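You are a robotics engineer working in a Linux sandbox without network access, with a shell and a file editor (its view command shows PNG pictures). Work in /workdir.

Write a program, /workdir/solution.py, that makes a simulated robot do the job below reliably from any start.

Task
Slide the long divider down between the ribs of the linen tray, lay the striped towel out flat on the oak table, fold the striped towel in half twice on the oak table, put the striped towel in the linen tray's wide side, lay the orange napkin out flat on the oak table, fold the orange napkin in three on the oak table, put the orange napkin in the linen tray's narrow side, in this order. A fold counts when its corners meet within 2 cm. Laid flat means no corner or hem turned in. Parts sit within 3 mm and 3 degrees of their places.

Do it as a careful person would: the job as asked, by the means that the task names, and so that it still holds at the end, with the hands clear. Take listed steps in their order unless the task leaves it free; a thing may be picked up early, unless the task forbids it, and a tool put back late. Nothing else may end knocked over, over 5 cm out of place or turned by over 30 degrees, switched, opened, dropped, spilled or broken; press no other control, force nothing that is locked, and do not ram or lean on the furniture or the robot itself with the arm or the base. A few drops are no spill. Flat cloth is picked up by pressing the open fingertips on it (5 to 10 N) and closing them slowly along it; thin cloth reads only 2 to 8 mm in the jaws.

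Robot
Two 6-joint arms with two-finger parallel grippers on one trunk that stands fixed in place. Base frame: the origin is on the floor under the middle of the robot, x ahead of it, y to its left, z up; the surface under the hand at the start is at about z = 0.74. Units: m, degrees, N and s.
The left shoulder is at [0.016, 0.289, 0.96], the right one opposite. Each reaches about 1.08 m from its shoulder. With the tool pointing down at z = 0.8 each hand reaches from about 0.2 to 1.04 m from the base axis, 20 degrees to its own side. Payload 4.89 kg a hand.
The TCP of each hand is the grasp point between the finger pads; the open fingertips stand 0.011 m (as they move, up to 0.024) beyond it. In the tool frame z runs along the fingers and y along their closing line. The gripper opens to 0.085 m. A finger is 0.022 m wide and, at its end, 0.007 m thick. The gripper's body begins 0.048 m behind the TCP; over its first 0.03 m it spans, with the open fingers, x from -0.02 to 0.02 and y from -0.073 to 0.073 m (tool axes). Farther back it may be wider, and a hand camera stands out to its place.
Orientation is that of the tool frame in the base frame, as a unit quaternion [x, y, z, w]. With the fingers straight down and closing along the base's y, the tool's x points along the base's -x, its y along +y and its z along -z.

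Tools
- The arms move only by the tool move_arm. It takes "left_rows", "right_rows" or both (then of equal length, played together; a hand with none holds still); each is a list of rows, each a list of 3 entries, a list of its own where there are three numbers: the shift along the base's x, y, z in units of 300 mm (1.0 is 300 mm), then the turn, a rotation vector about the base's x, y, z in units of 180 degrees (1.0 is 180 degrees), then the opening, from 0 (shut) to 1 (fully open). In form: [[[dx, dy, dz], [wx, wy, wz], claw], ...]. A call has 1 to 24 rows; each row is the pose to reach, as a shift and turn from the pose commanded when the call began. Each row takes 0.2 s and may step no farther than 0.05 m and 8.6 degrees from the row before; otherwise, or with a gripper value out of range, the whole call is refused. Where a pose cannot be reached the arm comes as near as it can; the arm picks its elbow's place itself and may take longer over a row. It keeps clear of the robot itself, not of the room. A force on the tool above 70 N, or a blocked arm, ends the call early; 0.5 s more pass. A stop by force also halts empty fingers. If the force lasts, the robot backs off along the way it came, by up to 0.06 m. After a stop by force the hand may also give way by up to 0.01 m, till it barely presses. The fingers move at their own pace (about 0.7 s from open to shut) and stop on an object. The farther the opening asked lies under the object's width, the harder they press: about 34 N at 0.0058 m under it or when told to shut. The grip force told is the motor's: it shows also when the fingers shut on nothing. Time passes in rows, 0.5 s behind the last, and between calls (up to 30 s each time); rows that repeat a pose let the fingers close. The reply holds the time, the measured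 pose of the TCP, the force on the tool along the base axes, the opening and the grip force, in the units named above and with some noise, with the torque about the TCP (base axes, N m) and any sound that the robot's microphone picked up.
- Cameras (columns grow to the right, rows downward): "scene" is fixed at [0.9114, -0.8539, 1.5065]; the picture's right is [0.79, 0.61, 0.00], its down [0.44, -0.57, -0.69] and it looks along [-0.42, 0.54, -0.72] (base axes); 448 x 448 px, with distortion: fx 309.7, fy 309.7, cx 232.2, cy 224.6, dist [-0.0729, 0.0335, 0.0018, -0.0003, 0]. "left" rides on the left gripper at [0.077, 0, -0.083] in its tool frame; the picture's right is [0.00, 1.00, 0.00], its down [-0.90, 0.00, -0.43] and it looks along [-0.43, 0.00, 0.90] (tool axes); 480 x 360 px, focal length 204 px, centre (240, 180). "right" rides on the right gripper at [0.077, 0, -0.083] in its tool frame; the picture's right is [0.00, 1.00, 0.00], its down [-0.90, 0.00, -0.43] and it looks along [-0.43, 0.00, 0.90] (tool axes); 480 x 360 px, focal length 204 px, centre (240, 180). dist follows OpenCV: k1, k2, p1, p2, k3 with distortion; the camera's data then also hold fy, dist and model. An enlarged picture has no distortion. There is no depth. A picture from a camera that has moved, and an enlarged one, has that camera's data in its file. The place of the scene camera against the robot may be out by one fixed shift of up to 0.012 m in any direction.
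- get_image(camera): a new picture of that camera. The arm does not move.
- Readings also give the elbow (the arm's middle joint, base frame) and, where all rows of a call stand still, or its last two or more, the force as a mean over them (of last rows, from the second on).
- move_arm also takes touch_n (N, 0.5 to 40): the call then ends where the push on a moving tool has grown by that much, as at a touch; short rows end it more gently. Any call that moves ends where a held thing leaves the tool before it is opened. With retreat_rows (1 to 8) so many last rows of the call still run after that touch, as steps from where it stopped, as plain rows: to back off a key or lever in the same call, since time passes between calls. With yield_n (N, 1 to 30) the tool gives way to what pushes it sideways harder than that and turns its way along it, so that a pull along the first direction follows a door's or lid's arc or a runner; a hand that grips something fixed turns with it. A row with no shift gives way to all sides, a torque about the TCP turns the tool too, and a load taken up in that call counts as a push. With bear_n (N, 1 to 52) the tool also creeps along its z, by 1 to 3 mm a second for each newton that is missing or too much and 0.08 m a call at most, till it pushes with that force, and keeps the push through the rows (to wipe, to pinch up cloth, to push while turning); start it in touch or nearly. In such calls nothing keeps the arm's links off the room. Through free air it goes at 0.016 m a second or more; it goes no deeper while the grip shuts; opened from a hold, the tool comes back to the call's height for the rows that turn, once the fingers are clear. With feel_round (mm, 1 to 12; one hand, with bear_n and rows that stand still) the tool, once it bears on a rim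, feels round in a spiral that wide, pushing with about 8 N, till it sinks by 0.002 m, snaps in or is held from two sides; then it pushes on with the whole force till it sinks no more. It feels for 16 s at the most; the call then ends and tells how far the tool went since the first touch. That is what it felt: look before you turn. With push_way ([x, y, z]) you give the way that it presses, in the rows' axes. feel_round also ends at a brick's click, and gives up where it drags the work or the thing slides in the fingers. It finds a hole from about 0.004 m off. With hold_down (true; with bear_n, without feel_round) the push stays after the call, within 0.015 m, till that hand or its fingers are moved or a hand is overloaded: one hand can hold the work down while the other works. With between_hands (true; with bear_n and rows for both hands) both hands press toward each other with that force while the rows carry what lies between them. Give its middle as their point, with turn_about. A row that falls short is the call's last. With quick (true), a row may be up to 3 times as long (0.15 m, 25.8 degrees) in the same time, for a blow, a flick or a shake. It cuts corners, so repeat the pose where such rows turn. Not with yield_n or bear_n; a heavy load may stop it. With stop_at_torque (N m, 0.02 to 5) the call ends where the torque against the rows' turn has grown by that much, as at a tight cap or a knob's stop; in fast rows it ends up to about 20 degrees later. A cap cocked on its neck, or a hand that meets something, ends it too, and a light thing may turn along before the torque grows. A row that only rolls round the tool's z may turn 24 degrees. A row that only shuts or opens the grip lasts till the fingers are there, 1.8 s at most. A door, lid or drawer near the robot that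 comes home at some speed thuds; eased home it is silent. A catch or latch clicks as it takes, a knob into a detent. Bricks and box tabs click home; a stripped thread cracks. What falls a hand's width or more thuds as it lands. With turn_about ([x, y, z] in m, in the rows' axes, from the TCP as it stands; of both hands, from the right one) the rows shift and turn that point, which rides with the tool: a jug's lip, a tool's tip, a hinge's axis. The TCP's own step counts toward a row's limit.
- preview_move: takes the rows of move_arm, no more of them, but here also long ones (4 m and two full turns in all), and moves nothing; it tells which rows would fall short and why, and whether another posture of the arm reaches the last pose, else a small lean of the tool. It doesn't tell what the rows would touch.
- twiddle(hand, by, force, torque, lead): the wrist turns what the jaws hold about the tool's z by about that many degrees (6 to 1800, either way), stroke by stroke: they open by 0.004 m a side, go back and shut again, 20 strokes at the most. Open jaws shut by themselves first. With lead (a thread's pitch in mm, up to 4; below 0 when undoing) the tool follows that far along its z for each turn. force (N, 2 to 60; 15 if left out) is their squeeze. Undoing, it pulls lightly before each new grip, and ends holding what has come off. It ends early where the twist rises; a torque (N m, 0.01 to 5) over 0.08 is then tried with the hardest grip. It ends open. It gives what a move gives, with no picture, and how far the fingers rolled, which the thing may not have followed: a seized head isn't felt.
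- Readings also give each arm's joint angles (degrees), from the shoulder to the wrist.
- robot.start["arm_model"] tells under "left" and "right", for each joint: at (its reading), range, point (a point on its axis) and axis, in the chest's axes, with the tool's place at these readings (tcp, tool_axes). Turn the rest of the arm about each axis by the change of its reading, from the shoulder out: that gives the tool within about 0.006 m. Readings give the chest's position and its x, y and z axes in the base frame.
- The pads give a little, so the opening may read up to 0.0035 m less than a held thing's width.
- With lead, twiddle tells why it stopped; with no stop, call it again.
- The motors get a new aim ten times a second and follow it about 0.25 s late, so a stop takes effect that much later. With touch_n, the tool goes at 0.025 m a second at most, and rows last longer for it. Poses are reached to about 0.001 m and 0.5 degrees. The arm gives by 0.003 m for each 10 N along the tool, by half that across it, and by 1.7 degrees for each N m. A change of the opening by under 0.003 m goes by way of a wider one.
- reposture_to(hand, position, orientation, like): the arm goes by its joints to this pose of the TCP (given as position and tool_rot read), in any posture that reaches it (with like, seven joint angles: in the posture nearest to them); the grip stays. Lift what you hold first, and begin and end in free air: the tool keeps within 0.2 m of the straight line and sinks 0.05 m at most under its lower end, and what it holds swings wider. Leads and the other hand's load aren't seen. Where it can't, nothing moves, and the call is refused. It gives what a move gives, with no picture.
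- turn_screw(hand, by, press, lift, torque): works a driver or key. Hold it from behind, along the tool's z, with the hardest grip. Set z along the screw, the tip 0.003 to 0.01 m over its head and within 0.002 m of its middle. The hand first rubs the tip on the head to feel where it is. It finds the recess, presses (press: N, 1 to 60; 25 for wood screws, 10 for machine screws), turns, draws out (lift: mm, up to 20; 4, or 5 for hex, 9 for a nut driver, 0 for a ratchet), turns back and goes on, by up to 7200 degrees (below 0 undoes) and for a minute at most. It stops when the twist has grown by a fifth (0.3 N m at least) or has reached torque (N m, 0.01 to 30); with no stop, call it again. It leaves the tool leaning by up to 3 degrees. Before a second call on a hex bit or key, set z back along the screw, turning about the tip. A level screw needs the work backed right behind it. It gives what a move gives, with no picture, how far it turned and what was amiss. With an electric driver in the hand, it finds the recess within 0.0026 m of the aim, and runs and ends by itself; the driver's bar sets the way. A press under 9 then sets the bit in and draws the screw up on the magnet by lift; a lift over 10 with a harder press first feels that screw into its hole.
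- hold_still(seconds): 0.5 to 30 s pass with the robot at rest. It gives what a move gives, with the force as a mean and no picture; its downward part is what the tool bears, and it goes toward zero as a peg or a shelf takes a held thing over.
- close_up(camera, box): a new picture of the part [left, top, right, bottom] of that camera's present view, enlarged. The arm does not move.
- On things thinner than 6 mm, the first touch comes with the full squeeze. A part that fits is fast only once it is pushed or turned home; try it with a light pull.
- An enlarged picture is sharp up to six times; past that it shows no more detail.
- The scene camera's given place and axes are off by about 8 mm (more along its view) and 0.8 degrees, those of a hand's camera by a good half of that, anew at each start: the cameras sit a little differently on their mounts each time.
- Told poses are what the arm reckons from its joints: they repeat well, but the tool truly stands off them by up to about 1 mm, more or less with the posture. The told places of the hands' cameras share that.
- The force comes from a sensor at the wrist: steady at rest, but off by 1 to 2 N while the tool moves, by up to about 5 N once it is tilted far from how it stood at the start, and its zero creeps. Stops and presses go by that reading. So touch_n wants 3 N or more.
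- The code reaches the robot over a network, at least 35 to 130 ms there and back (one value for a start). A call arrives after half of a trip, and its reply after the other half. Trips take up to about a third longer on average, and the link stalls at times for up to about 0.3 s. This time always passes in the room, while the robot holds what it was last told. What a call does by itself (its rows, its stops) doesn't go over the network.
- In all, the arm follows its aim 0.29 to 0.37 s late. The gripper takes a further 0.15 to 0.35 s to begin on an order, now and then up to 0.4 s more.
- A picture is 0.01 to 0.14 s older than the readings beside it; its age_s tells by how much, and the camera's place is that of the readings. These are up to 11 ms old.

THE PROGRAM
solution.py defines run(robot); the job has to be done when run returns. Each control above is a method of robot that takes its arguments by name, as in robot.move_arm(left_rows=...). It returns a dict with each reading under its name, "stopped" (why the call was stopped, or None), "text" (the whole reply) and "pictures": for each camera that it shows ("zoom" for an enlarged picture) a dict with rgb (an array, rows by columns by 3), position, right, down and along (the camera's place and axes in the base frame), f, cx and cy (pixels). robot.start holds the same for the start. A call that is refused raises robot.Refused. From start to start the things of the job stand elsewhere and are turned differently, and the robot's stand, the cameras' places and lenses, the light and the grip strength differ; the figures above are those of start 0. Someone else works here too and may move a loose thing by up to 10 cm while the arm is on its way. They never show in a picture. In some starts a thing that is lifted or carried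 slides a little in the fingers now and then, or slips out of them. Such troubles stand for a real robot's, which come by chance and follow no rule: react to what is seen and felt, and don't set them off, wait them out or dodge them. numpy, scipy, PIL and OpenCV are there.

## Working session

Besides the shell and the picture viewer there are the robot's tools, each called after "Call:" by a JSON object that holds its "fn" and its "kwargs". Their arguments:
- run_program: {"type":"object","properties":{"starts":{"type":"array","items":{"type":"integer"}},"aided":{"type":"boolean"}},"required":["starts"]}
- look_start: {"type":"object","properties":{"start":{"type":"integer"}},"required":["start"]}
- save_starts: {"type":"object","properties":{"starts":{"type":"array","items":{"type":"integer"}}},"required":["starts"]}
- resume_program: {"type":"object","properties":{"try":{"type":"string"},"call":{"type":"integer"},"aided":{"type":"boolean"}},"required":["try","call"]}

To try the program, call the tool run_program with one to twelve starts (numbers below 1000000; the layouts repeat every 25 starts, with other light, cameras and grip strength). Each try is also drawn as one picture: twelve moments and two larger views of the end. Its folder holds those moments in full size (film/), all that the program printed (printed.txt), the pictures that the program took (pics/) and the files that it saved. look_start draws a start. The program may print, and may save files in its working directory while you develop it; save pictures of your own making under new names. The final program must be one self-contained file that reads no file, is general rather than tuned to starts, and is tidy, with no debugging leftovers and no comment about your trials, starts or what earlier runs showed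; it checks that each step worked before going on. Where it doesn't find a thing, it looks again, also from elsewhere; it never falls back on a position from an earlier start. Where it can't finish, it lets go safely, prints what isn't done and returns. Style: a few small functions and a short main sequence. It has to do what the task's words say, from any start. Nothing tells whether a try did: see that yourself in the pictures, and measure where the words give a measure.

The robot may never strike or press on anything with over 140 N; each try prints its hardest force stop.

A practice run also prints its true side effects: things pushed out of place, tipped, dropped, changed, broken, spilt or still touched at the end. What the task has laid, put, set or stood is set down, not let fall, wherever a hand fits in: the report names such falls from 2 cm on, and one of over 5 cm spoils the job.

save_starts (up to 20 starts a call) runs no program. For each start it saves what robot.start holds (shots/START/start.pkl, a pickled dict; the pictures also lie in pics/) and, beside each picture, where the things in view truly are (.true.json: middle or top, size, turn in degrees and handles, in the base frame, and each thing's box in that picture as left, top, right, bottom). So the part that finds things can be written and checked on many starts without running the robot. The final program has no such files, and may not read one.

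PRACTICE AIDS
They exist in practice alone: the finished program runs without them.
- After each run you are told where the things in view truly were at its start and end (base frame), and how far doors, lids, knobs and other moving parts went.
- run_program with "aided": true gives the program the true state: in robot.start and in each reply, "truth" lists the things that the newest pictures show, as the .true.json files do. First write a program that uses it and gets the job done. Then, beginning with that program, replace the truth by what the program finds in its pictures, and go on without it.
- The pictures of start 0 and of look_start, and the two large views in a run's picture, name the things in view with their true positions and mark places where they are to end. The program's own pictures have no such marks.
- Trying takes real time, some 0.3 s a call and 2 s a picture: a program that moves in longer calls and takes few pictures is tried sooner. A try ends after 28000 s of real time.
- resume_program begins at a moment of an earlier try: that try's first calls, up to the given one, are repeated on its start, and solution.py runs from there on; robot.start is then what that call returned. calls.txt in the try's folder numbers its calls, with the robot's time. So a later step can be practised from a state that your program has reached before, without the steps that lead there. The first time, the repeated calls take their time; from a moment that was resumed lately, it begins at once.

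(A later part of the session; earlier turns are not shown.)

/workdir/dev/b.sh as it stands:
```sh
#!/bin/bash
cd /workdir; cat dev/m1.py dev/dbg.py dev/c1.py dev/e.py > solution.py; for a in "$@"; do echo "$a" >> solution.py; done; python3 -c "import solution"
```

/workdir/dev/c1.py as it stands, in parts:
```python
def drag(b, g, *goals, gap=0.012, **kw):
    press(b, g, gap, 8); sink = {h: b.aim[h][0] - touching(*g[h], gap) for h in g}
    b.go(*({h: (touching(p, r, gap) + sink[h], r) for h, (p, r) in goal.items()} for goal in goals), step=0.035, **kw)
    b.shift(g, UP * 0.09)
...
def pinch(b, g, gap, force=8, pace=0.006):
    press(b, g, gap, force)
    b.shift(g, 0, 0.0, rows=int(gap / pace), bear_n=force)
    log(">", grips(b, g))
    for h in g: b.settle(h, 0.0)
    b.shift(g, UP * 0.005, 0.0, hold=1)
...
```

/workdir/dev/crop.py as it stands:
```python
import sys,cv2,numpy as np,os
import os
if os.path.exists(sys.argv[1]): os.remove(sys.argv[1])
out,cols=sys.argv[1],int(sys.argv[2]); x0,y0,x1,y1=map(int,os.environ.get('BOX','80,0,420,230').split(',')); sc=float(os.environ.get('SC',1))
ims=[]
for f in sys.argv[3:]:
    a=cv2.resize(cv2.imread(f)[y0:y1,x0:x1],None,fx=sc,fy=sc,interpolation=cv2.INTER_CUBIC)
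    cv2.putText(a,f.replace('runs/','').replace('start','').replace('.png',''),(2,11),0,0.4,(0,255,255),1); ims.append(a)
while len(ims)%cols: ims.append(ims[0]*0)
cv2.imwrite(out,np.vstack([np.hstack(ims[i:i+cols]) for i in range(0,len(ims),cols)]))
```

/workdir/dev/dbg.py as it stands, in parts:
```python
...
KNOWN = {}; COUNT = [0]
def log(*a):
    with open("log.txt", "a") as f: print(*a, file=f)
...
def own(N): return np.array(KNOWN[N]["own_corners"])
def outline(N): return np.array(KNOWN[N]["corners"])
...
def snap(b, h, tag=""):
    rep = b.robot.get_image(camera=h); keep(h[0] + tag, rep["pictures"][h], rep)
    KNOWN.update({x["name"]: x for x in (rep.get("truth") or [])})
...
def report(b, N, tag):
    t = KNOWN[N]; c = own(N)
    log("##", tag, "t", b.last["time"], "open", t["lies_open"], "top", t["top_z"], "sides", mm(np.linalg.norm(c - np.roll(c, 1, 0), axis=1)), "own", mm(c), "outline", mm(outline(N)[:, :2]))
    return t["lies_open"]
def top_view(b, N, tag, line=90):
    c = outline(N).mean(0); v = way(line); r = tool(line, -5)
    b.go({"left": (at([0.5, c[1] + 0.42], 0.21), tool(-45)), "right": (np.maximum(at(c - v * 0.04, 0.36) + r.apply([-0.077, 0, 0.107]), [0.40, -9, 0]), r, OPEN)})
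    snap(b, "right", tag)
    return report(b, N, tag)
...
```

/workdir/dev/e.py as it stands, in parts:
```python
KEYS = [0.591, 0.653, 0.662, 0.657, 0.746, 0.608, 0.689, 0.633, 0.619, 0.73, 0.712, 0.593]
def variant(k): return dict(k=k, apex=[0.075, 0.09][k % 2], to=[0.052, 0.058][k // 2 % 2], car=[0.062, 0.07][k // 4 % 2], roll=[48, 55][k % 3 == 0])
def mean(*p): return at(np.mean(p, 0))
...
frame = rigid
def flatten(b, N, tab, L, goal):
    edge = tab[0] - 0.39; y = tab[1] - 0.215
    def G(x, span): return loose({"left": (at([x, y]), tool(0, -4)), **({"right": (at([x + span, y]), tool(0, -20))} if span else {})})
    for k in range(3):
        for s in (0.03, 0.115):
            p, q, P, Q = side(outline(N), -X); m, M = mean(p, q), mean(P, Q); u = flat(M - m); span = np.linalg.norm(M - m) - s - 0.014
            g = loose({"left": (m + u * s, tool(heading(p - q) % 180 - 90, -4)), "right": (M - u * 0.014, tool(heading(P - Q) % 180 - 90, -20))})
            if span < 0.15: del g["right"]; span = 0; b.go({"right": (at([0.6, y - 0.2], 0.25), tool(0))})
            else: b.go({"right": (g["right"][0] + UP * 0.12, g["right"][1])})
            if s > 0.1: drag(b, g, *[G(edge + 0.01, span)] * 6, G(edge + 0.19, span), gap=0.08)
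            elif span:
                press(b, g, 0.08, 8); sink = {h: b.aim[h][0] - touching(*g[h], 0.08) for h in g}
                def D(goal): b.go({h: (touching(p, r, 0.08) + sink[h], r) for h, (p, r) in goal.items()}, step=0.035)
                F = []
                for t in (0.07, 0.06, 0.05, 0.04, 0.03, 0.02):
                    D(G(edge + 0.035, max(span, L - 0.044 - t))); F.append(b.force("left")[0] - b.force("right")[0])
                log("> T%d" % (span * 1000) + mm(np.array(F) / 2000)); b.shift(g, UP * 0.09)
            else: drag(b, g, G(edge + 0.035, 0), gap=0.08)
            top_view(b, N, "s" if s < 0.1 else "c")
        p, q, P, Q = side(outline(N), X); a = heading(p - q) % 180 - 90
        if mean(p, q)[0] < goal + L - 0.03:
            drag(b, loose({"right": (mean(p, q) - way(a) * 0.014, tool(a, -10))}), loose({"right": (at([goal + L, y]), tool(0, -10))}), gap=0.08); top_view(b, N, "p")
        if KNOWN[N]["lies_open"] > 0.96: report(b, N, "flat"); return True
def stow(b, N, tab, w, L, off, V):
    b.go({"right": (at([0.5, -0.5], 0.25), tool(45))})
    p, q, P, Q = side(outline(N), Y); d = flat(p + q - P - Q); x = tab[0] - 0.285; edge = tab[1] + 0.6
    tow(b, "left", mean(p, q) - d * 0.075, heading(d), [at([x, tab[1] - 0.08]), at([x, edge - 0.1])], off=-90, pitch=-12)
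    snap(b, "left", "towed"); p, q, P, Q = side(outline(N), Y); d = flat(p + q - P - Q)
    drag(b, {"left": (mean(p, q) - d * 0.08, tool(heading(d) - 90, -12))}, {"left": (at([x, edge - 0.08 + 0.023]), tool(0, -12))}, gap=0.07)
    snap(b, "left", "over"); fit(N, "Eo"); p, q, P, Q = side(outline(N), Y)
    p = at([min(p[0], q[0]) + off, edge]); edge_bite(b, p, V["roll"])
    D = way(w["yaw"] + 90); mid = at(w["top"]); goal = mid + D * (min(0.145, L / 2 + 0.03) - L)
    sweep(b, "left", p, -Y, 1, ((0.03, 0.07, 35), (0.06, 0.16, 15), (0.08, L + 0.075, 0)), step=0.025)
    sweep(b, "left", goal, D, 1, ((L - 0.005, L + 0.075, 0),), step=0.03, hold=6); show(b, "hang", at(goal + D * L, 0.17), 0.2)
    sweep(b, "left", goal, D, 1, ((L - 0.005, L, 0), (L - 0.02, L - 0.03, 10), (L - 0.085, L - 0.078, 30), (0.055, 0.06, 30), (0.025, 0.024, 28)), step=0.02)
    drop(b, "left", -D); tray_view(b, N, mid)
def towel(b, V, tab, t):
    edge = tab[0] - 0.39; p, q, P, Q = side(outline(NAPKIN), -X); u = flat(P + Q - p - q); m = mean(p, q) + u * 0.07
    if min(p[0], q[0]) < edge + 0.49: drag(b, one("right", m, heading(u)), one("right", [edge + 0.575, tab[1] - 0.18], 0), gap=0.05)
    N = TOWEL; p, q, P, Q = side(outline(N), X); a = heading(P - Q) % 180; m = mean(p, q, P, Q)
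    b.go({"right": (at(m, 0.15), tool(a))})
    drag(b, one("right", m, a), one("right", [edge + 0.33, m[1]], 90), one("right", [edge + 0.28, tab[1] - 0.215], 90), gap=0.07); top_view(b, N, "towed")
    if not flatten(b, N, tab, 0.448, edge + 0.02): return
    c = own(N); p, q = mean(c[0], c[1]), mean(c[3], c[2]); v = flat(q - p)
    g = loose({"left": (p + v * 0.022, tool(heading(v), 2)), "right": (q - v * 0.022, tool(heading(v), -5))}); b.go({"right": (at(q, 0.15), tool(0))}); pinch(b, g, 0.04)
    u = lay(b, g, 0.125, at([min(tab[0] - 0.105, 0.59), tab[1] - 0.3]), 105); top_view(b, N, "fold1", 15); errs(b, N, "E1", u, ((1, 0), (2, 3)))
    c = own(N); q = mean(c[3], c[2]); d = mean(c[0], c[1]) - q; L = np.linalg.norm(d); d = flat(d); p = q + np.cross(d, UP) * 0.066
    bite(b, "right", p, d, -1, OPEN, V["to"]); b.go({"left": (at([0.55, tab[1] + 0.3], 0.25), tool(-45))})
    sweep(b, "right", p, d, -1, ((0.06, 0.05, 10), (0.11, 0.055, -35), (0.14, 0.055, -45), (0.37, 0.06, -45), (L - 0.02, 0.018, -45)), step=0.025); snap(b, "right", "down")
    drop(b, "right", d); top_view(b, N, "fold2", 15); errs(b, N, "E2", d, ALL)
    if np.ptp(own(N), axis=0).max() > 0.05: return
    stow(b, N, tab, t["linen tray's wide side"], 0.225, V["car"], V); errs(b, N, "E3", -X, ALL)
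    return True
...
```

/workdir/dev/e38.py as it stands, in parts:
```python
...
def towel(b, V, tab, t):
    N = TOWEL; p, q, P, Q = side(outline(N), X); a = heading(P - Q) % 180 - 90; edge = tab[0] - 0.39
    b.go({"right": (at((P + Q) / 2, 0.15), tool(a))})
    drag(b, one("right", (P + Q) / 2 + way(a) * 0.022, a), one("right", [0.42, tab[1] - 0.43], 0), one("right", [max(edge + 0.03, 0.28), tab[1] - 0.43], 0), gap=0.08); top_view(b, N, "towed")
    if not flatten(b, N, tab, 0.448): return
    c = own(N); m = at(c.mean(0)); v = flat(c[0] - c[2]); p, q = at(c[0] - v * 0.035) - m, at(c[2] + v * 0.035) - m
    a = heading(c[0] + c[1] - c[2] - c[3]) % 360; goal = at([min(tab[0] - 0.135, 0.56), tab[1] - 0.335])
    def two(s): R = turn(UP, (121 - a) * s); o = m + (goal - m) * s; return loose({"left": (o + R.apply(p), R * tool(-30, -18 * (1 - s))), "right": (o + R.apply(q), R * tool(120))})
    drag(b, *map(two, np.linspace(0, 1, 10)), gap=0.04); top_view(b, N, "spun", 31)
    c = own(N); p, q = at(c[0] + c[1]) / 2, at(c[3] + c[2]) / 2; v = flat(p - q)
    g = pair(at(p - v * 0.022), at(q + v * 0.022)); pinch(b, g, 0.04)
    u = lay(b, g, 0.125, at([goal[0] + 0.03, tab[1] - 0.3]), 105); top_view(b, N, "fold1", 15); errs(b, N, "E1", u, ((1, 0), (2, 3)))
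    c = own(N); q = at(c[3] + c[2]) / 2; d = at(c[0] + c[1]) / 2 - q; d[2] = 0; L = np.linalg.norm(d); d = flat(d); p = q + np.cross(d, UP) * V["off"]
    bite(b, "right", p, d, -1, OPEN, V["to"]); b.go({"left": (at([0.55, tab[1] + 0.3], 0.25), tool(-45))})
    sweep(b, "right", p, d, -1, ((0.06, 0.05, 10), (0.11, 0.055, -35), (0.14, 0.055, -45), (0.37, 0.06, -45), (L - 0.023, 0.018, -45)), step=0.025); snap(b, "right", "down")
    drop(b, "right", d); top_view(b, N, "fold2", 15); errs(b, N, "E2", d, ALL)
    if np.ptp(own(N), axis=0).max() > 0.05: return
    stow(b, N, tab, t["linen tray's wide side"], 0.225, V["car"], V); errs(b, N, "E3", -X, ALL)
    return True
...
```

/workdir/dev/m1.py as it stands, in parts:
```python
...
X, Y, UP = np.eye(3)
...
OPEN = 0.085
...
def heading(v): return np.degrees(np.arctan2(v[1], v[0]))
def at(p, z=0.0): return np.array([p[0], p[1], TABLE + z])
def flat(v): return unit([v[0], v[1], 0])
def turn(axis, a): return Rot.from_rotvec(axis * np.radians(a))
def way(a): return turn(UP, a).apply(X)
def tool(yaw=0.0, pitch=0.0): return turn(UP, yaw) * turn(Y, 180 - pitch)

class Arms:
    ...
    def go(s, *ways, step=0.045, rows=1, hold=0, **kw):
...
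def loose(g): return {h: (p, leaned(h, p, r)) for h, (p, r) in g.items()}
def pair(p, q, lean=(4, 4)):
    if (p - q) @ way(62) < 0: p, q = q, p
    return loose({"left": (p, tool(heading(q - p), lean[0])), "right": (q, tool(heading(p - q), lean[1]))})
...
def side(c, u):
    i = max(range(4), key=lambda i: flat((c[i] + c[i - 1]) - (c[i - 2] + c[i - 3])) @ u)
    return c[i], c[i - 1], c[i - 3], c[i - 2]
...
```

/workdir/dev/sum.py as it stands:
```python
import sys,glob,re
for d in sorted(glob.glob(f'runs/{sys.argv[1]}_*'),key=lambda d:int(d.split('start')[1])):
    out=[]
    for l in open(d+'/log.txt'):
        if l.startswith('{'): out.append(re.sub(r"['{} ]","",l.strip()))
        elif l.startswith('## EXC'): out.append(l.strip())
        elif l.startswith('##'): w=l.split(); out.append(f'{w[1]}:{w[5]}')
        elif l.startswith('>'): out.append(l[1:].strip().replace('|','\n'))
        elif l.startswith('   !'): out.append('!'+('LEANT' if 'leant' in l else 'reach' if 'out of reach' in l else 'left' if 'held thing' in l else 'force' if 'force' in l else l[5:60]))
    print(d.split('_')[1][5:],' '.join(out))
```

View /tmp/b.png

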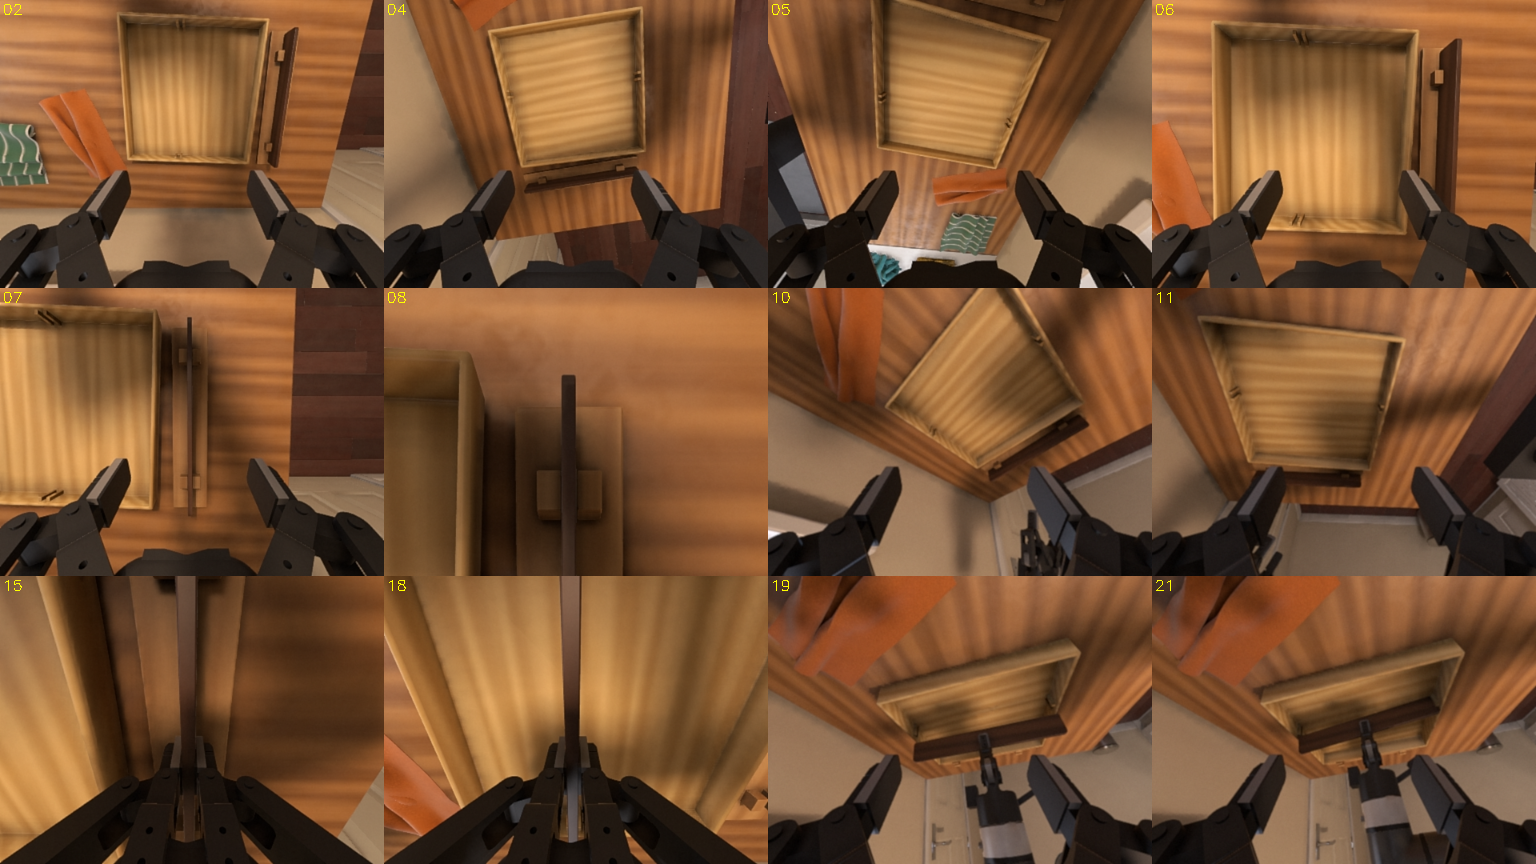

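```bash
cd /workdir && cat > /tmp/col.py <<'E'
import pickle,glob,cv2,numpy as np
r=pickle.load(open(glob.glob('runs/007_start9/07_*.pkl')[0],'rb'))['pictures']; z=pickle.load(open(glob.glob('runs/007_start9/08_*.pkl')[0],'rb'))['pictures']
for p in (*r.values(),*z.values()): print({k:v for k,v in p.items() if k!='rgb'})
fs=[sorted(glob.glob(f'runs/{d}/s*_rflat.pkl'))[-1] for d in ('038_start2','038_start3','038_start4','038_start9','020_start5','020_start12','020_start14')]+glob.glob('runs/039_start0/s*rnp.pkl')+[f'runs/038_start{s}/s00_rtowed.pkl' for s in (1,6,11,13,16,23)]+glob.glob('runs/039_start0/s31*.pkl')
ims=[]
for f in fs:
    p=pickle.load(open(f,'rb'))['pic']; a=np.log(cv2.GaussianBlur(p['rgb'].astype(np.float32),(0,0),1.0)+4)
    g=a[...,1]-a[...,0]; bb=a[...,2]-a[...,1]
    k=g-0.5*bb; m=np.median(k[:200,60:420]); 
    v=cv2.applyColorMap(np.clip(128+(k+0.15)*350,0,255).astype(np.uint8),cv2.COLORMAP_TURBO)
    ims.append(cv2.resize(np.hstack([p['rgb'][:260,:,::-1],v[:260]]),None,fx=0.53,fy=0.53))
cv2.imwrite('/tmp/b.png',np.vstack([np.hstack(ims[i:i+3]) for i in range(0,15,3)]))
E
python3 /tmp/col.py
```

```text
{'position': array([0.7313, 0.6202, 1.0796]), 'right': array([0.0016, 1.    , 0.0014]), 'down': array([ 0.9982, -0.0017,  0.0605]), 'along': array([ 0.0605,  0.0013, -0.9982]), 'f': 204.5, 'cx': 240.0, 'cy': 180.0, 'age_s': 0.033}
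{'position': array([0.7314, 0.6198, 1.0799]), 'right': array([0.0019, 1.    , 0.0022]), 'down': array([ 0.9982, -0.002 ,  0.0605]), 'along': array([ 0.0605,  0.002 , -0.9982]), 'f': 613.4, 'cx': 240.0, 'cy': 540.0, 'age_s': 0.042}
```

View /tmp/b.png

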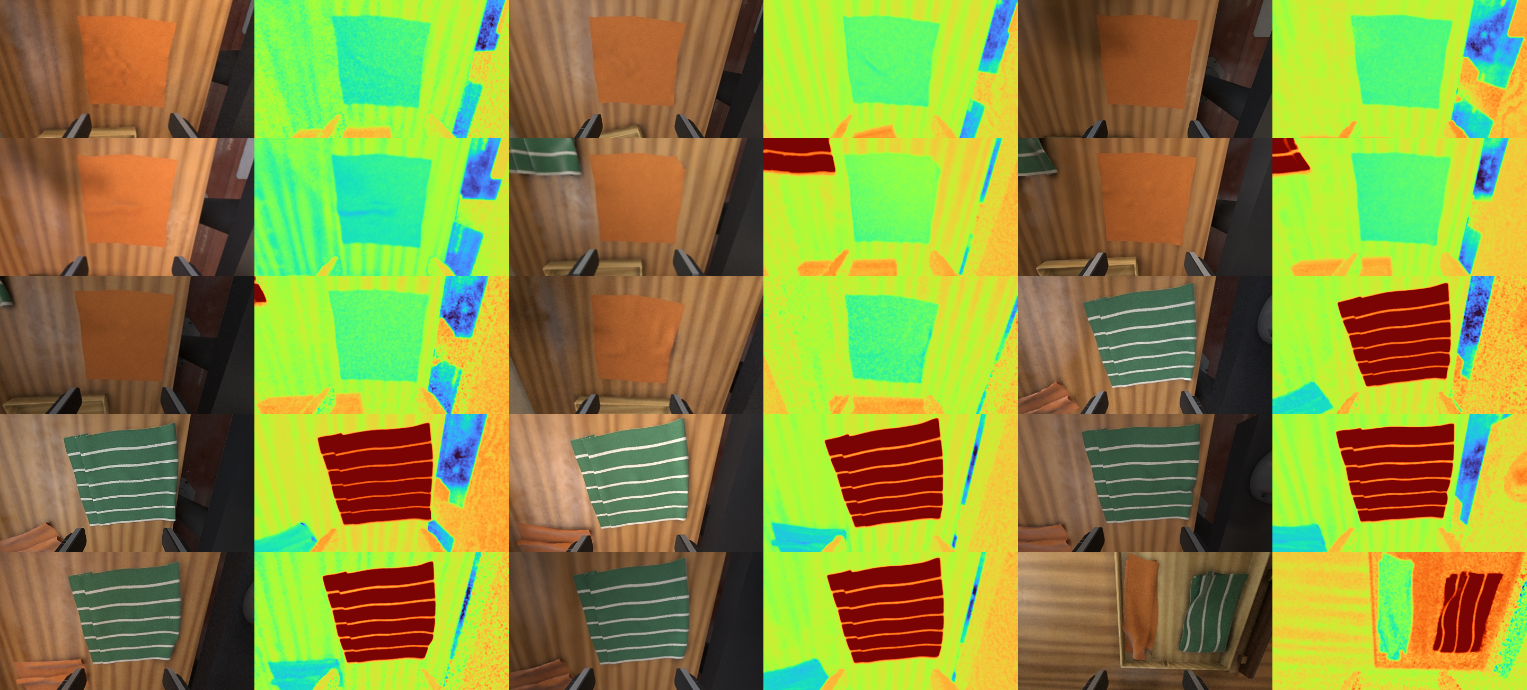

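```bash
cd /workdir && python3 - <<'E'
s=open('dev/e39.py').read()
a=s.index('def flatten'); b=s.index('def stow')
s=s[:a]+'''def flatten(b, N, tab, L, goal):
    edge = tab[0] - 0.39; y = tab[1] - 0.215
    def G(x): return loose({"left": (at([x, y]), tool(0, -4))})
    for k in range(4):
        p, q, P, Q = side(outline(N), -X); m, M = mean(p, q), mean(P, Q); u = flat(M - m)
        b.go({"right": (at([0.5, y - 0.35], 0.25), tool(45))})
        drag(b, loose({"left": (m + u * 0.027, tool(heading(p - q) % 180 - 90, -4))}), G(edge + 0.008), gap=0.08)
        if np.linalg.norm(M - m) > L - 0.085: drag(b, G(edge + 0.115), *[G(edge + 0.008)] * 5, G(edge + 0.11), gap=0.08)
        top_view(b, N, "c")
        p, q, P, Q = side(outline(N), X); a = heading(p - q) % 180 - 90
        drag(b, loose({"right": (mean(p, q) - way(a) * 0.014, tool(a, -10))}), loose({"right": (at([goal + L, y]), tool(0, -10))}), gap=0.08)
        if top_view(b, N, "p") > 0.96 and np.linalg.norm(own(N)[:, None] - outline(N), axis=2).min(1).max() < 0.006: report(b, N, "flat"); return True
def eye(h, p, z, yaw, pitch):
    r = tool(yaw, pitch); return {h: (at(p, z) + r.apply([-0.077, 0, 0.107]), r, OPEN)}
def collect(b, tab, t):
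    for x, pitch in ((0.5, -25), (0.6, 0)):
        b.go({**eye("left", [x, 0.42], 0.5, 0, pitch), **eye("right", [x, -0.2], 0.5, 0, pitch)}, hold=3); snap(b, "left", "survey"); snap(b, "right", "survey")
    c = np.array([max(tab[0] - 0.19, 0.48), tab[1] - 0.28])
    for h, s in (("right", 1), ("left", -1)):
        if s < 0: b.go({"right": (at([0.45, -0.65], 0.3), tool(0))})
        for dy, z, yaw, pitch in ((-0.09, 0.34, 0, -20), (0.11, 0.24, 0, -25), (-0.06 * s, 0.34, 90 * s, -5), (0.08 * s, 0.28, -80 * s, -10)):
            b.go(eye(h, c + [0, dy], z, yaw, pitch), hold=3); snap(b, h, "cal")
    b.go(eye("left", t["linen tray"]["centre"], 0.36, t["linen tray"]["yaw"] + 90, -12), hold=3); snap(b, "left", "T")
    d = KNOWN["long divider"]; b.go(eye("left", d["centre"], 0.377, d["yaw"], -12), hold=3); snap(b, "left", "D")
    b.go({"right": (at([0.55, tab[1] - 0.3], 0.2), tool(0))})
'''+s[b:]
s=s.replace('''    c = own(N); p, q = mean(c[0], c[1]), mean(c[3], c[2]); v = flat(q - p)
    g = loose({"left": (p + v * 0.022, tool(heading(v), 2)), "right": (q - v * 0.022, tool(heading(v), -5))}); b.go({"right": (at(q, 0.15), tool(0))}); pinch(b, g, 0.04)
''','''    c = own(N); m = at(c.mean(0)); v = flat(c[0] - c[2]); p, q = at(c[0] - v * 0.035) - m, at(c[2] + v * 0.035) - m
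    a = heading(c[0] + c[1] - c[2] - c[3]) % 360; goal = at([min(tab[0] - 0.135, 0.56), tab[1] - 0.335])
    def two(s): R = turn(UP, (121 - a) * s); o = m + (goal - m) * s; return loose({"left": (o + R.apply(p), R * tool(-30, -18 * (1 - s))), "right": (o + R.apply(q), R * tool(120))})
    drag(b, *map(two, np.linspace(0, 1, 10)), gap=0.04); top_view(b, N, "spun", 31)
    c = own(N); p, q = mean(c[0], c[1]), mean(c[3], c[2]); v = flat(p - q)
    g = pair(at(p - v * 0.022), at(q + v * 0.022)); pinch(b, g, 0.04)
''')
s=s.replace('edge - 0.08 + 0.023','edge - 0.08 + V["over"]').replace('car=[0.062, 0.07][k // 4 % 2]','over=[0.028, 0.034][k // 4 % 2]').replace('V["car"]','0').replace('p = at([min(p[0], q[0]) + off, edge])','p = at([(p[0] + q[0]) / 2, edge])').replace('L - 0.02, 0.018, -45','L - 0.016, 0.018, -45')
s=s.replace('log(V)\n','log(V); collect(b, tab, t)\n')
open('dev/e.py','w').write(s)
E
sed -i "s/elif l.startswith('   !'): out/elif l.startswith('   !') and ('held thing' not in l or 'reach' in l): out/" dev/sum.py; bash dev/b.sh
```

```text
(no output)
```

Call:
{"fn": "run_program", "kwargs": {"starts": [0,1,2,3,4,5,6,11], "aided": true}}

```text
start 0: the program ran to its end; ended at 272 s after 150 calls; force stops 0; side effects: none; picture: runs/042_start0/film.png
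truly, at the start (base frame, m): linen tray middle [0.591, 0.185, 0.762], turned -92.0 degrees; long divider middle [0.626, 0.418, 0.777], turned 0.0 degrees; striped towel middle [0.74, -0.418, 0.745], its own corners [[0.664, -0.275, 0.741], [0.654, -0.558, 0.741], [0.855, -0.56, 0.741], [0.835, -0.274, 0.741]], 48% lying open; oak table top [0.58, 0.02, 0.74], turned -90.0 degrees; linen tray's wide side top [0.593, 0.256, 0.745], turned -92.0 degrees; orange napkin middle [0.71, -0.145, 0.748], its own corners [[0.571, -0.144, 0.742], [0.812, -0.228, 0.741], [0.861, -0.111, 0.741], [0.604, -0.048, 0.741]], 45% lying open; linen tray's narrow side top [0.589, 0.084, 0.745], turned -92.0 degrees; divider stand middle [0.626, 0.418, 0.755], turned 0.0 degrees
truly, at the end (base frame, m): linen tray middle [0.591, 0.185, 0.762], turned -92.0 degrees; long divider middle [0.626, 0.418, 0.777], turned 0.0 degrees; striped towel middle [0.382, -0.195, 0.747], its own corners [[0.295, -0.103, 0.741], [0.295, -0.107, 0.742], [0.299, -0.077, 0.749], [0.324, -0.246, 0.745]], 29% lying open; oak table top [0.58, 0.02, 0.74], turned -90.0 degrees; linen tray's wide side top [0.593, 0.256, 0.745], turned -92.0 degrees; orange napkin middle [0.819, -0.17, 0.745], its own corners [[0.688, -0.195, 0.741], [0.935, -0.233, 0.741], [0.953, -0.086, 0.741], [0.686, -0.112, 0.741]], 47% lying open; linen tray's narrow side top [0.589, 0.084, 0.745], turned -92.0 degrees; divider stand middle [0.626, 0.418, 0.755], turned 0.0 degrees

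start 1: the program ran to its end; ended at 442 s after 248 calls; force stops 0; side effects: none; picture: runs/042_start1/film.png
truly, at the start (base frame, m): linen tray middle [0.653, 0.242, 0.762], turned -90.0 degrees; long divider middle [0.711, 0.519, 0.777], turned 11.0 degrees; striped towel middle [0.779, -0.384, 0.745], its own corners [[0.71, -0.237, 0.741], [0.686, -0.52, 0.741], [0.887, -0.532, 0.741], [0.881, -0.245, 0.741]], 48% lying open; oak table top [0.63, 0.07, 0.74], turned -90.0 degrees; linen tray's wide side top [0.653, 0.313, 0.745], turned -90.0 degrees; orange napkin middle [0.841, -0.095, 0.744], its own corners [[0.729, -0.174, 0.741], [0.974, -0.082, 0.741], [0.927, 0.037, 0.741], [0.696, -0.088, 0.741]], 53% lying open; linen tray's narrow side top [0.653, 0.141, 0.745], turned -90.0 degrees; divider stand middle [0.711, 0.519, 0.755], turned 11.0 degrees
truly, at the end (base frame, m): linen tray middle [0.653, 0.242, 0.762], turned -90.0 degrees; long divider middle [0.711, 0.519, 0.777], turned 11.0 degrees; striped towel middle [0.678, 0.323, 0.754], its own corners [[0.558, 0.268, 0.75], [0.595, 0.273, 0.746], [0.571, 0.273, 0.776], [0.586, 0.272, 0.768]], 24% lying open; oak table top [0.63, 0.07, 0.74], turned -90.0 degrees; linen tray's wide side top [0.653, 0.313, 0.745], turned -90.0 degrees; orange napkin middle [0.661, 0.13, 0.752], its own corners [[0.516, 0.1, 0.762], [0.778, 0.075, 0.746], [0.779, 0.175, 0.752], [0.53, 0.176, 0.746]], 36% lying open; linen tray's narrow side top [0.653, 0.141, 0.745], turned -90.0 degrees; divider stand middle [0.711, 0.519, 0.755], turned 11.0 degrees

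start 2: the program ran to its end; ended at 467 s after 252 calls; force stops 0; side effects: none; picture: runs/042_start2/film.png
truly, at the start (base frame, m): linen tray middle [0.662, 0.382, 0.762], turned -88.0 degrees; long divider middle [0.684, 0.641, 0.777], turned 2.0 degrees; striped towel middle [0.83, -0.22, 0.745], its own corners [[0.747, -0.079, 0.741], [0.749, -0.364, 0.741], [0.952, -0.356, 0.741], [0.918, -0.072, 0.741]], 48% lying open; oak table top [0.63, 0.22, 0.74], turned -90.0 degrees; linen tray's wide side top [0.66, 0.453, 0.745], turned -88.0 degrees; orange napkin middle [0.849, 0.046, 0.744], its own corners [[0.712, 0.045, 0.741], [0.965, -0.018, 0.741], [0.994, 0.108, 0.741], [0.734, 0.134, 0.741]], 52% lying open; linen tray's narrow side top [0.665, 0.281, 0.745], turned -88.0 degrees; divider stand middle [0.684, 0.641, 0.755], turned 2.0 degrees
truly, at the end (base frame, m): linen tray middle [0.662, 0.382, 0.762], turned -88.0 degrees; long divider middle [0.684, 0.641, 0.777], turned 2.0 degrees; striped towel middle [0.68, 0.455, 0.749], its own corners [[0.568, 0.381, 0.746], [0.575, 0.378, 0.748], [0.576, 0.384, 0.75], [0.586, 0.381, 0.752]], 27% lying open; oak table top [0.63, 0.22, 0.74], turned -90.0 degrees; linen tray's wide side top [0.66, 0.453, 0.745], turned -88.0 degrees; orange napkin middle [0.669, 0.267, 0.752], its own corners [[0.529, 0.23, 0.752], [0.793, 0.225, 0.747], [0.785, 0.327, 0.746], [0.544, 0.324, 0.746]], 36% lying open; linen tray's narrow side top [0.665, 0.281, 0.745], turned -88.0 degrees; teal t-shirt middle [0.439, -0.559, 0.773], its own corners (two of the hem, then the upper outer ends) [[0.484, -0.553, 0.743], [0.443, -0.547, 0.741], [0.392, -0.487, 0.741], [0.458, -0.661,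 0.741]], the middle of its top edge [0.385, -0.573, 0.747], 21% lying open; divider stand middle [0.684, 0.641, 0.755], turned 2.0 degrees

start 3: the program ran to its end; ended at 463 s after 239 calls; force stops 0; side effects: none; picture: runs/042_start3/film.png
truly, at the start (base frame, m): linen tray middle [0.657, 0.279, 0.762], turned -91.0 degrees; long divider middle [0.694, 0.562, 0.777], turned 5.0 degrees; striped towel middle [0.84, -0.324, 0.745], its own corners [[0.772, -0.177, 0.741], [0.748, -0.461, 0.741], [0.951, -0.47, 0.741], [0.941, -0.185, 0.741]], 49% lying open; oak table top [0.63, 0.12, 0.74], turned -90.0 degrees; linen tray's wide side top [0.658, 0.35, 0.745], turned -91.0 degrees; orange napkin middle [0.801, -0.022, 0.744], its own corners [[0.676, -0.074, 0.741], [0.933, -0.03, 0.741], [0.906, 0.095, 0.741], [0.658, 0.006, 0.741]], 52% lying open; linen tray's narrow side top [0.655, 0.178, 0.745], turned -91.0 degrees; divider stand middle [0.694, 0.562, 0.755], turned 5.0 degrees
truly, at the end (base frame, m): linen tray middle [0.657, 0.279, 0.762], turned -91.0 degrees; long divider middle [0.694, 0.562, 0.777], turned 5.0 degrees; striped towel middle [0.68, 0.406, 0.763], its own corners [[0.596, 0.456, 0.741], [0.591, 0.472, 0.741], [0.574, 0.307, 0.746], [0.595, 0.286, 0.75]], 33% lying open; oak table top [0.63, 0.12, 0.74], turned -90.0 degrees; linen tray's wide side top [0.658, 0.35, 0.745], turned -91.0 degrees; orange napkin middle [0.661, 0.175, 0.75], its own corners [[0.515, 0.132, 0.753], [0.787, 0.119, 0.746], [0.792, 0.22, 0.747], [0.53, 0.227, 0.746]], 40% lying open; linen tray's narrow side top [0.655, 0.178, 0.745], turned -91.0 degrees

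start 4: the program ran to its end; ended at 461 s after 260 calls; force stops 0; side effects: none; picture: runs/042_start4/film.png
truly, at the start (base frame, m): linen tray middle [0.746, 0.24, 0.762], turned -91.0 degrees; long divider middle [0.795, 0.512, 0.777], turned 10.0 degrees; striped towel middle [0.93, -0.379, 0.745], its own corners [[0.862, -0.232, 0.741], [0.837, -0.514, 0.741], [1.039, -0.526, 0.741], [1.032, -0.241, 0.741]], 48% lying open; oak table top [0.73, 0.07, 0.74], turned -90.0 degrees; linen tray's wide side top [0.747, 0.311, 0.745], turned -91.0 degrees; orange napkin middle [0.899, -0.093, 0.744], its own corners [[0.763, -0.097, 0.741], [1.018, -0.153, 0.741], [1.043, -0.027, 0.741], [0.78, -0.009, 0.741]], 52% lying open; linen tray's narrow side top [0.745, 0.139, 0.745], turned -91.0 degrees
truly, at the end (base frame, m): linen tray middle [0.746, 0.24, 0.762], turned -91.0 degrees; long divider middle [0.795, 0.512, 0.777], turned 10.0 degrees; striped towel middle [0.753, 0.309, 0.754], its own corners [[0.654, 0.248, 0.746], [0.657, 0.246, 0.747], [0.637, 0.247, 0.746], [0.642, 0.24, 0.746]], 26% lying open; oak table top [0.73, 0.07, 0.74], turned -90.0 degrees; linen tray's wide side top [0.747, 0.311, 0.745], turned -91.0 degrees; orange napkin middle [0.858, 0.147, 0.766], its own corners [[0.801, 0.116, 0.746], [0.86, 0.132, 0.746], [0.895, 0.228, 0.753], [0.801, 0.181, 0.746]], 21% lying open; linen tray's narrow side top [0.745, 0.139, 0.745], turned -91.0 degrees; divider stand middle [0.795, 0.512, 0.755], turned 10.0 degrees

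start 5: the program ran to its end; ended at 250 s after 125 calls; force stops 0; side effects: none; picture: runs/042_start5/film.png
truly, at the start (base frame, m): linen tray middle [0.619, 0.294, 0.762], turned -88.0 degrees; long divider middle [0.621, 0.555, 0.777], turned 7.0 degrees; striped towel middle [0.739, -0.323, 0.745], its own corners [[0.673, -0.175, 0.741], [0.64, -0.459, 0.741], [0.848, -0.472, 0.741], [0.842, -0.186, 0.741]], 49% lying open; oak table top [0.58, 0.12, 0.74], turned -90.0 degrees; linen tray's wide side top [0.617, 0.365, 0.745], turned -88.0 degrees; orange napkin middle [0.796, -0.032, 0.744], its own corners [[0.66, -0.022, 0.741], [0.907, -0.104, 0.741], [0.946, 0.018, 0.741], [0.688, 0.065, 0.741]], 52% lying open; linen tray's narrow side top [0.623, 0.193, 0.745], turned -88.0 degrees; divider stand middle [0.621, 0.555, 0.755], turned 7.0 degrees
truly, at the end (base frame, m): linen tray middle [0.619, 0.294, 0.762], turned -88.0 degrees; long divider middle [0.621, 0.555, 0.777], turned 7.0 degrees; striped towel middle [0.39, -0.071, 0.749], its own corners [[0.313, 0.028, 0.741], [0.287, 0.008, 0.741], [0.316, 0.032, 0.744], [0.338, -0.001, 0.769]], 26% lying open; oak table top [0.58, 0.12, 0.74], turned -90.0 degrees; linen tray's wide side top [0.617, 0.365, 0.745], turned -88.0 degrees; orange napkin middle [0.822, -0.06, 0.744], its own corners [[0.689, -0.083, 0.741], [0.947, -0.101, 0.741], [0.954, 0.029, 0.741], [0.688, -0.006, 0.741]], 52% lying open; linen tray's narrow side top [0.623, 0.193, 0.745], turned -88.0 degrees; divider stand middle [0.621, 0.555, 0.755], turned 7.0 degrees

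start 6: the program ran to its end; ended at 243 s after 130 calls; force stops 0; side effects: none; picture: runs/042_start6/film.png
truly, at the start (base frame, m): linen tray middle [0.73, 0.33, 0.762], turned -86.0 degrees; long divider middle [0.768, 0.616, 0.777], turned -11.0 degrees; striped towel middle [0.824, -0.284, 0.745], its own corners [[0.755, -0.138, 0.741], [0.735, -0.422, 0.741], [0.937, -0.428, 0.741], [0.922, -0.143, 0.741]], 49% lying open; oak table top [0.68, 0.17, 0.74], turned -90.0 degrees; linen tray's wide side top [0.725, 0.401, 0.745], turned -86.0 degrees; orange napkin middle [0.839, -0.003, 0.744], its own corners [[0.724, -0.08, 0.741], [0.972, 0.007, 0.741], [0.927, 0.129, 0.741], [0.694, 0.008, 0.741]], 52% lying open; linen tray's narrow side top [0.737, 0.229, 0.745], turned -86.0 degrees
truly, at the end (base frame, m): linen tray middle [0.73, 0.33, 0.762], turned -86.0 degrees; long divider middle [0.768, 0.616, 0.777], turned -11.0 degrees; striped towel middle [0.479, -0.048, 0.749], its own corners [[0.394, 0.049, 0.741], [0.395, 0.043, 0.743], [0.413, 0.081, 0.751], [0.436, -0.121, 0.743]], 28% lying open; oak table top [0.68, 0.17, 0.74], turned -90.0 degrees; linen tray's wide side top [0.725, 0.401, 0.745], turned -86.0 degrees; orange napkin middle [0.912, 0.003, 0.744], its own corners [[0.788, -0.043, 0.741], [1.042, -0.002, 0.741], [1.001, 0.134, 0.741], [0.774, 0.023, 0.741]], 53% lying open; linen tray's narrow side top [0.737, 0.229, 0.745], turned -86.0 degrees; divider stand middle [0.768, 0.616, 0.755], turned -11.0 degrees

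start 11: the program ran to its end; ended at 460 s after 253 calls; force stops 0; side effects: none; picture: runs/042_start11/film.png
truly, at the start (base frame, m): linen tray middle [0.593, 0.337, 0.762], turned -91.0 degrees; long divider middle [0.626, 0.596, 0.777], turned 2.0 degrees; striped towel middle [0.777, -0.282, 0.745], its own corners [[0.708, -0.136, 0.741], [0.687, -0.421, 0.741], [0.89, -0.427, 0.741], [0.875, -0.141, 0.741]], 48% lying open; oak table top [0.58, 0.17, 0.74], turned -90.0 degrees; linen tray's wide side top [0.594, 0.408, 0.745], turned -91.0 degrees; orange napkin middle [0.724, -0.026, 0.744], its own corners [[0.587, -0.043, 0.741], [0.846, -0.077, 0.741], [0.861, 0.052, 0.741], [0.599, 0.048, 0.741]], 52% lying open; linen tray's narrow side top [0.59, 0.236, 0.745], turned -91.0 degrees
truly, at the end (base frame, m): linen tray middle [0.593, 0.337, 0.762], turned -91.0 degrees; long divider middle [0.626, 0.596, 0.777], turned 2.0 degrees; striped towel middle [0.619, 0.399, 0.755], its own corners [[0.513, 0.362, 0.746], [0.547, 0.344, 0.746], [0.505, 0.335, 0.762], [0.518, 0.333, 0.757]], 25% lying open; oak table top [0.58, 0.17, 0.74], turned -90.0 degrees; linen tray's wide side top [0.594, 0.408, 0.745], turned -91.0 degrees; orange napkin middle [0.591, 0.231, 0.754], its own corners [[0.446, 0.197, 0.746], [0.715, 0.2, 0.746], [0.696, 0.255, 0.756], [0.471, 0.278, 0.746]], 33% lying open; linen tray's narrow side top [0.59, 0.236, 0.745], turned -91.0 degrees; teal t-shirt middle [0.389, -0.609, 0.773], its own corners (two of the hem, then the upper outer ends) [[0.434, -0.603, 0.743], [0.393, -0.597, 0.741], [0.342, -0.537, 0.741], [0.408, -0.711, 0.741]], the middle of its top edge [0.335, -0.623, 0.747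], 21% lying open; divider stand middle [0.626, 0.596, 0.755], turned 2.0 degrees
```

```bash
cd /workdir; python3 dev/sum.py 042
```

```text
0 k:0,apex:0.075,to:0.052,over:0.028,roll:55 !reach towed:0.46 !reach !reach c:0.69 p:0.9 !reach c:0.76 p:0.96 !reach c:0.79 p:1.0 flat:1.0 spun:1.0 l2.3/33 r2.3/33 fold1:0.53 E1[-1,-2,3,-6] B r2.3/6 fold2:0.29 E2[-146,9,-4,1,24,-11]
1 k:1,apex:0.09,to:0.052,over:0.028,roll:48 !reach towed:0.46 c:0.69 p:0.9 c:0.75 p:1.0 flat:1.0 spun:1.0 l2.5/28 r2.5/12 fold1:0.53 E1[-3,-8,2,-9] B r2.8/5 fold2:0.26 E2[-15,-20,-8,3,4,-21] Eo[0,9,20,25][123,216,150,214] B l4.0/34 tray:0.24 E3[-28,-4,-37,-5,-13,-5] 
 ntowed:0.49 np:0.87 c:0.82 p:1.0 flat:1.0 l1.9/34 r1.5/29 apex:0.45 end[148,-13,0] down:0.38 z:0.37 Ez[0,62,0,1][79,285,88,270] Eo[0,51,0,3][287,87,270,81] B l2.5/35 tray:0.36 E3[0,0,0,2][80,264,100,249]
2 k:2,apex:0.075,to:0.058,over:0.028,roll:48 towed:0.46 c:0.69 p:0.92 c:0.76 p:1.0 flat:1.0 spun:1.0 l2.7/19 r2.3/19 fold1:0.53 E1[-2,-8,3,-10] B r4.2/7 fold2:0.27 E2[-12,-14,-7,2,-2,-11] Eo[0,6,8,12][139,221,150,220] B l4.6/19 tray:0.27 E3[-18,0,-7,3,-8,-3] 
 ntowed:0.49 np:0.85 c:0.85 p:1.0 flat:1.0 l1.9/18 r1.9/18 apex:0.48 end[151,-11,0] down:0.42 z:0.43 Ez[0,0,0,0][98,266,121,268] Eo[0,0,0,0][97,265,120,272] B l2.3/19 tray:0.36 E3[0,0,0,0][241,95,264,102]
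3 k:3,apex:0.09,to:0.058,over:0.028,roll:55 towed:0.46 c:0.69 p:0.92 c:0.75 p:1.0 flat:1.0 spun:1.0 l2.5/33 r2.5/31 fold1:0.53 E1[-1,-7,4,-8] B r3.6/5 fold2:0.27 E2[3,-6,-7,1,12,-5] Eo[13,20,0,8][138,221,148,211] B l2.5/34 tray:0.33 E3[1,170,5,-16,22,149] 
 ntowed:0.48 np:0.86 c:0.87 p:1.0 flat:1.0 l2.0/12 r1.1/22 apex:0.49 end[146,-13,0] down:0.42 z:0.42 Ez[0,0,0,0][271,117,273,92] Eo[0,0,0,0][97,271,118,269] B l2.5/33 tray:0.4 E3[0,0,0,0][96,272,101,262]
4 k:4,apex:0.075,to:0.052,over:0.034,roll:48 !reach towed:0.46 c:0.82 p:0.91 c:0.74 p:1.0 flat:1.0 spun:1.0 l2.8/34 r2.4/35 fold1:0.52 E1[-2,-10,4,-6] B r3.6/10 fold2:0.25 E2[-15,-10,-10,3,10,-9] Eo[9,13,17,0][139,216,144,183] B l4.0/34 tray:0.26 E3[12,8,-3,2,17,1] 
 ntowed:0.48 np:0.85 c:0.84 p:1.0 flat:1.0 l2.0/34 r0.0/27 apex:0.68 end[141,-15,0] down:0.62 !reach z:0.63 Ez[0,0,0,14][254,248,260,79] Eo[0,0,0,17][259,222,258,81] B l2.4/34 !reach !reach !reach !reach tray:0.21 E3[20,78,0,9][100,75,137,161]
5 k:8,apex:0.075,to:0.052,over:0.028,roll:48 towed:0.47 c:0.69 p:0.89 c:0.74 p:1.0 flat:1.0 spun:1.0 l2.4/7 r2.4/28 fold1:0.51 E1[-30,-11,3,-9] B r2.4/10 fold2:0.26 E2[-34,-18,-14,30,3,-4]
6 k:9,apex:0.09,to:0.052,over:0.028,roll:55 towed:0.48 c:0.7 p:0.91 c:0.75 p:1.0 flat:1.0 spun:1.0 l2.5/28 r2.5/29 fold1:0.53 E1[-1,-6,3,-9] B r11.2/29 fold2:0.28 E2[-175,3,-6,1,26,-27]
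11 k:11,apex:0.09,to:0.058,over:0.028,roll:48 towed:0.47 c:0.69 p:0.91 c:0.74 p:1.0 flat:1.0 spun:1.0 l2.2/35 r2.2/35 fold1:0.53 E1[-10,-7,3,-12] B r3.0/7 fold2:0.27 E2[6,-6,-7,11,21,-4] Eo[21,32,0,14][142,218,151,185] B l3.7/35 tray:0.25 E3[-5,29,-34,18,8,27] 
 ntowed:0.51 np:0.82 c:0.84 p:1.0 flat:1.0 l1.9/35 r1.5/35 apex:0.39 end[135,-24,0] down:0.38 z:0.39 Ez[0,0,0,0][270,113,265,80] Eo[0,0,0,4][80,270,116,273] B l2.2/36 tray:0.33 E3[0,0,32,9][229,84,269,90]
```

```bash
cd /workdir && F=""; for s in 1 3 4 11; do d=runs/042_start$s; F="$F $(ls $d/s*rdown.png $d/s*rfold2.png) $(ls $d/s*le1.png | head -1) $(ls $d/s*le3.png | head -1) $(ls $d/s*hang.png | head -1) $(ls $d/s*ltray.png | head -1)"; done; SC=0.85 BOX=90,0,390,260 python3 dev/crop.py /tmp/c.png 6 $F runs/042_start{0,6}/s*rtun.png runs/042_start5/s*rfold1.png runs/042_start{1,2,11}/s*rz.png
```

```text
(no output)
```

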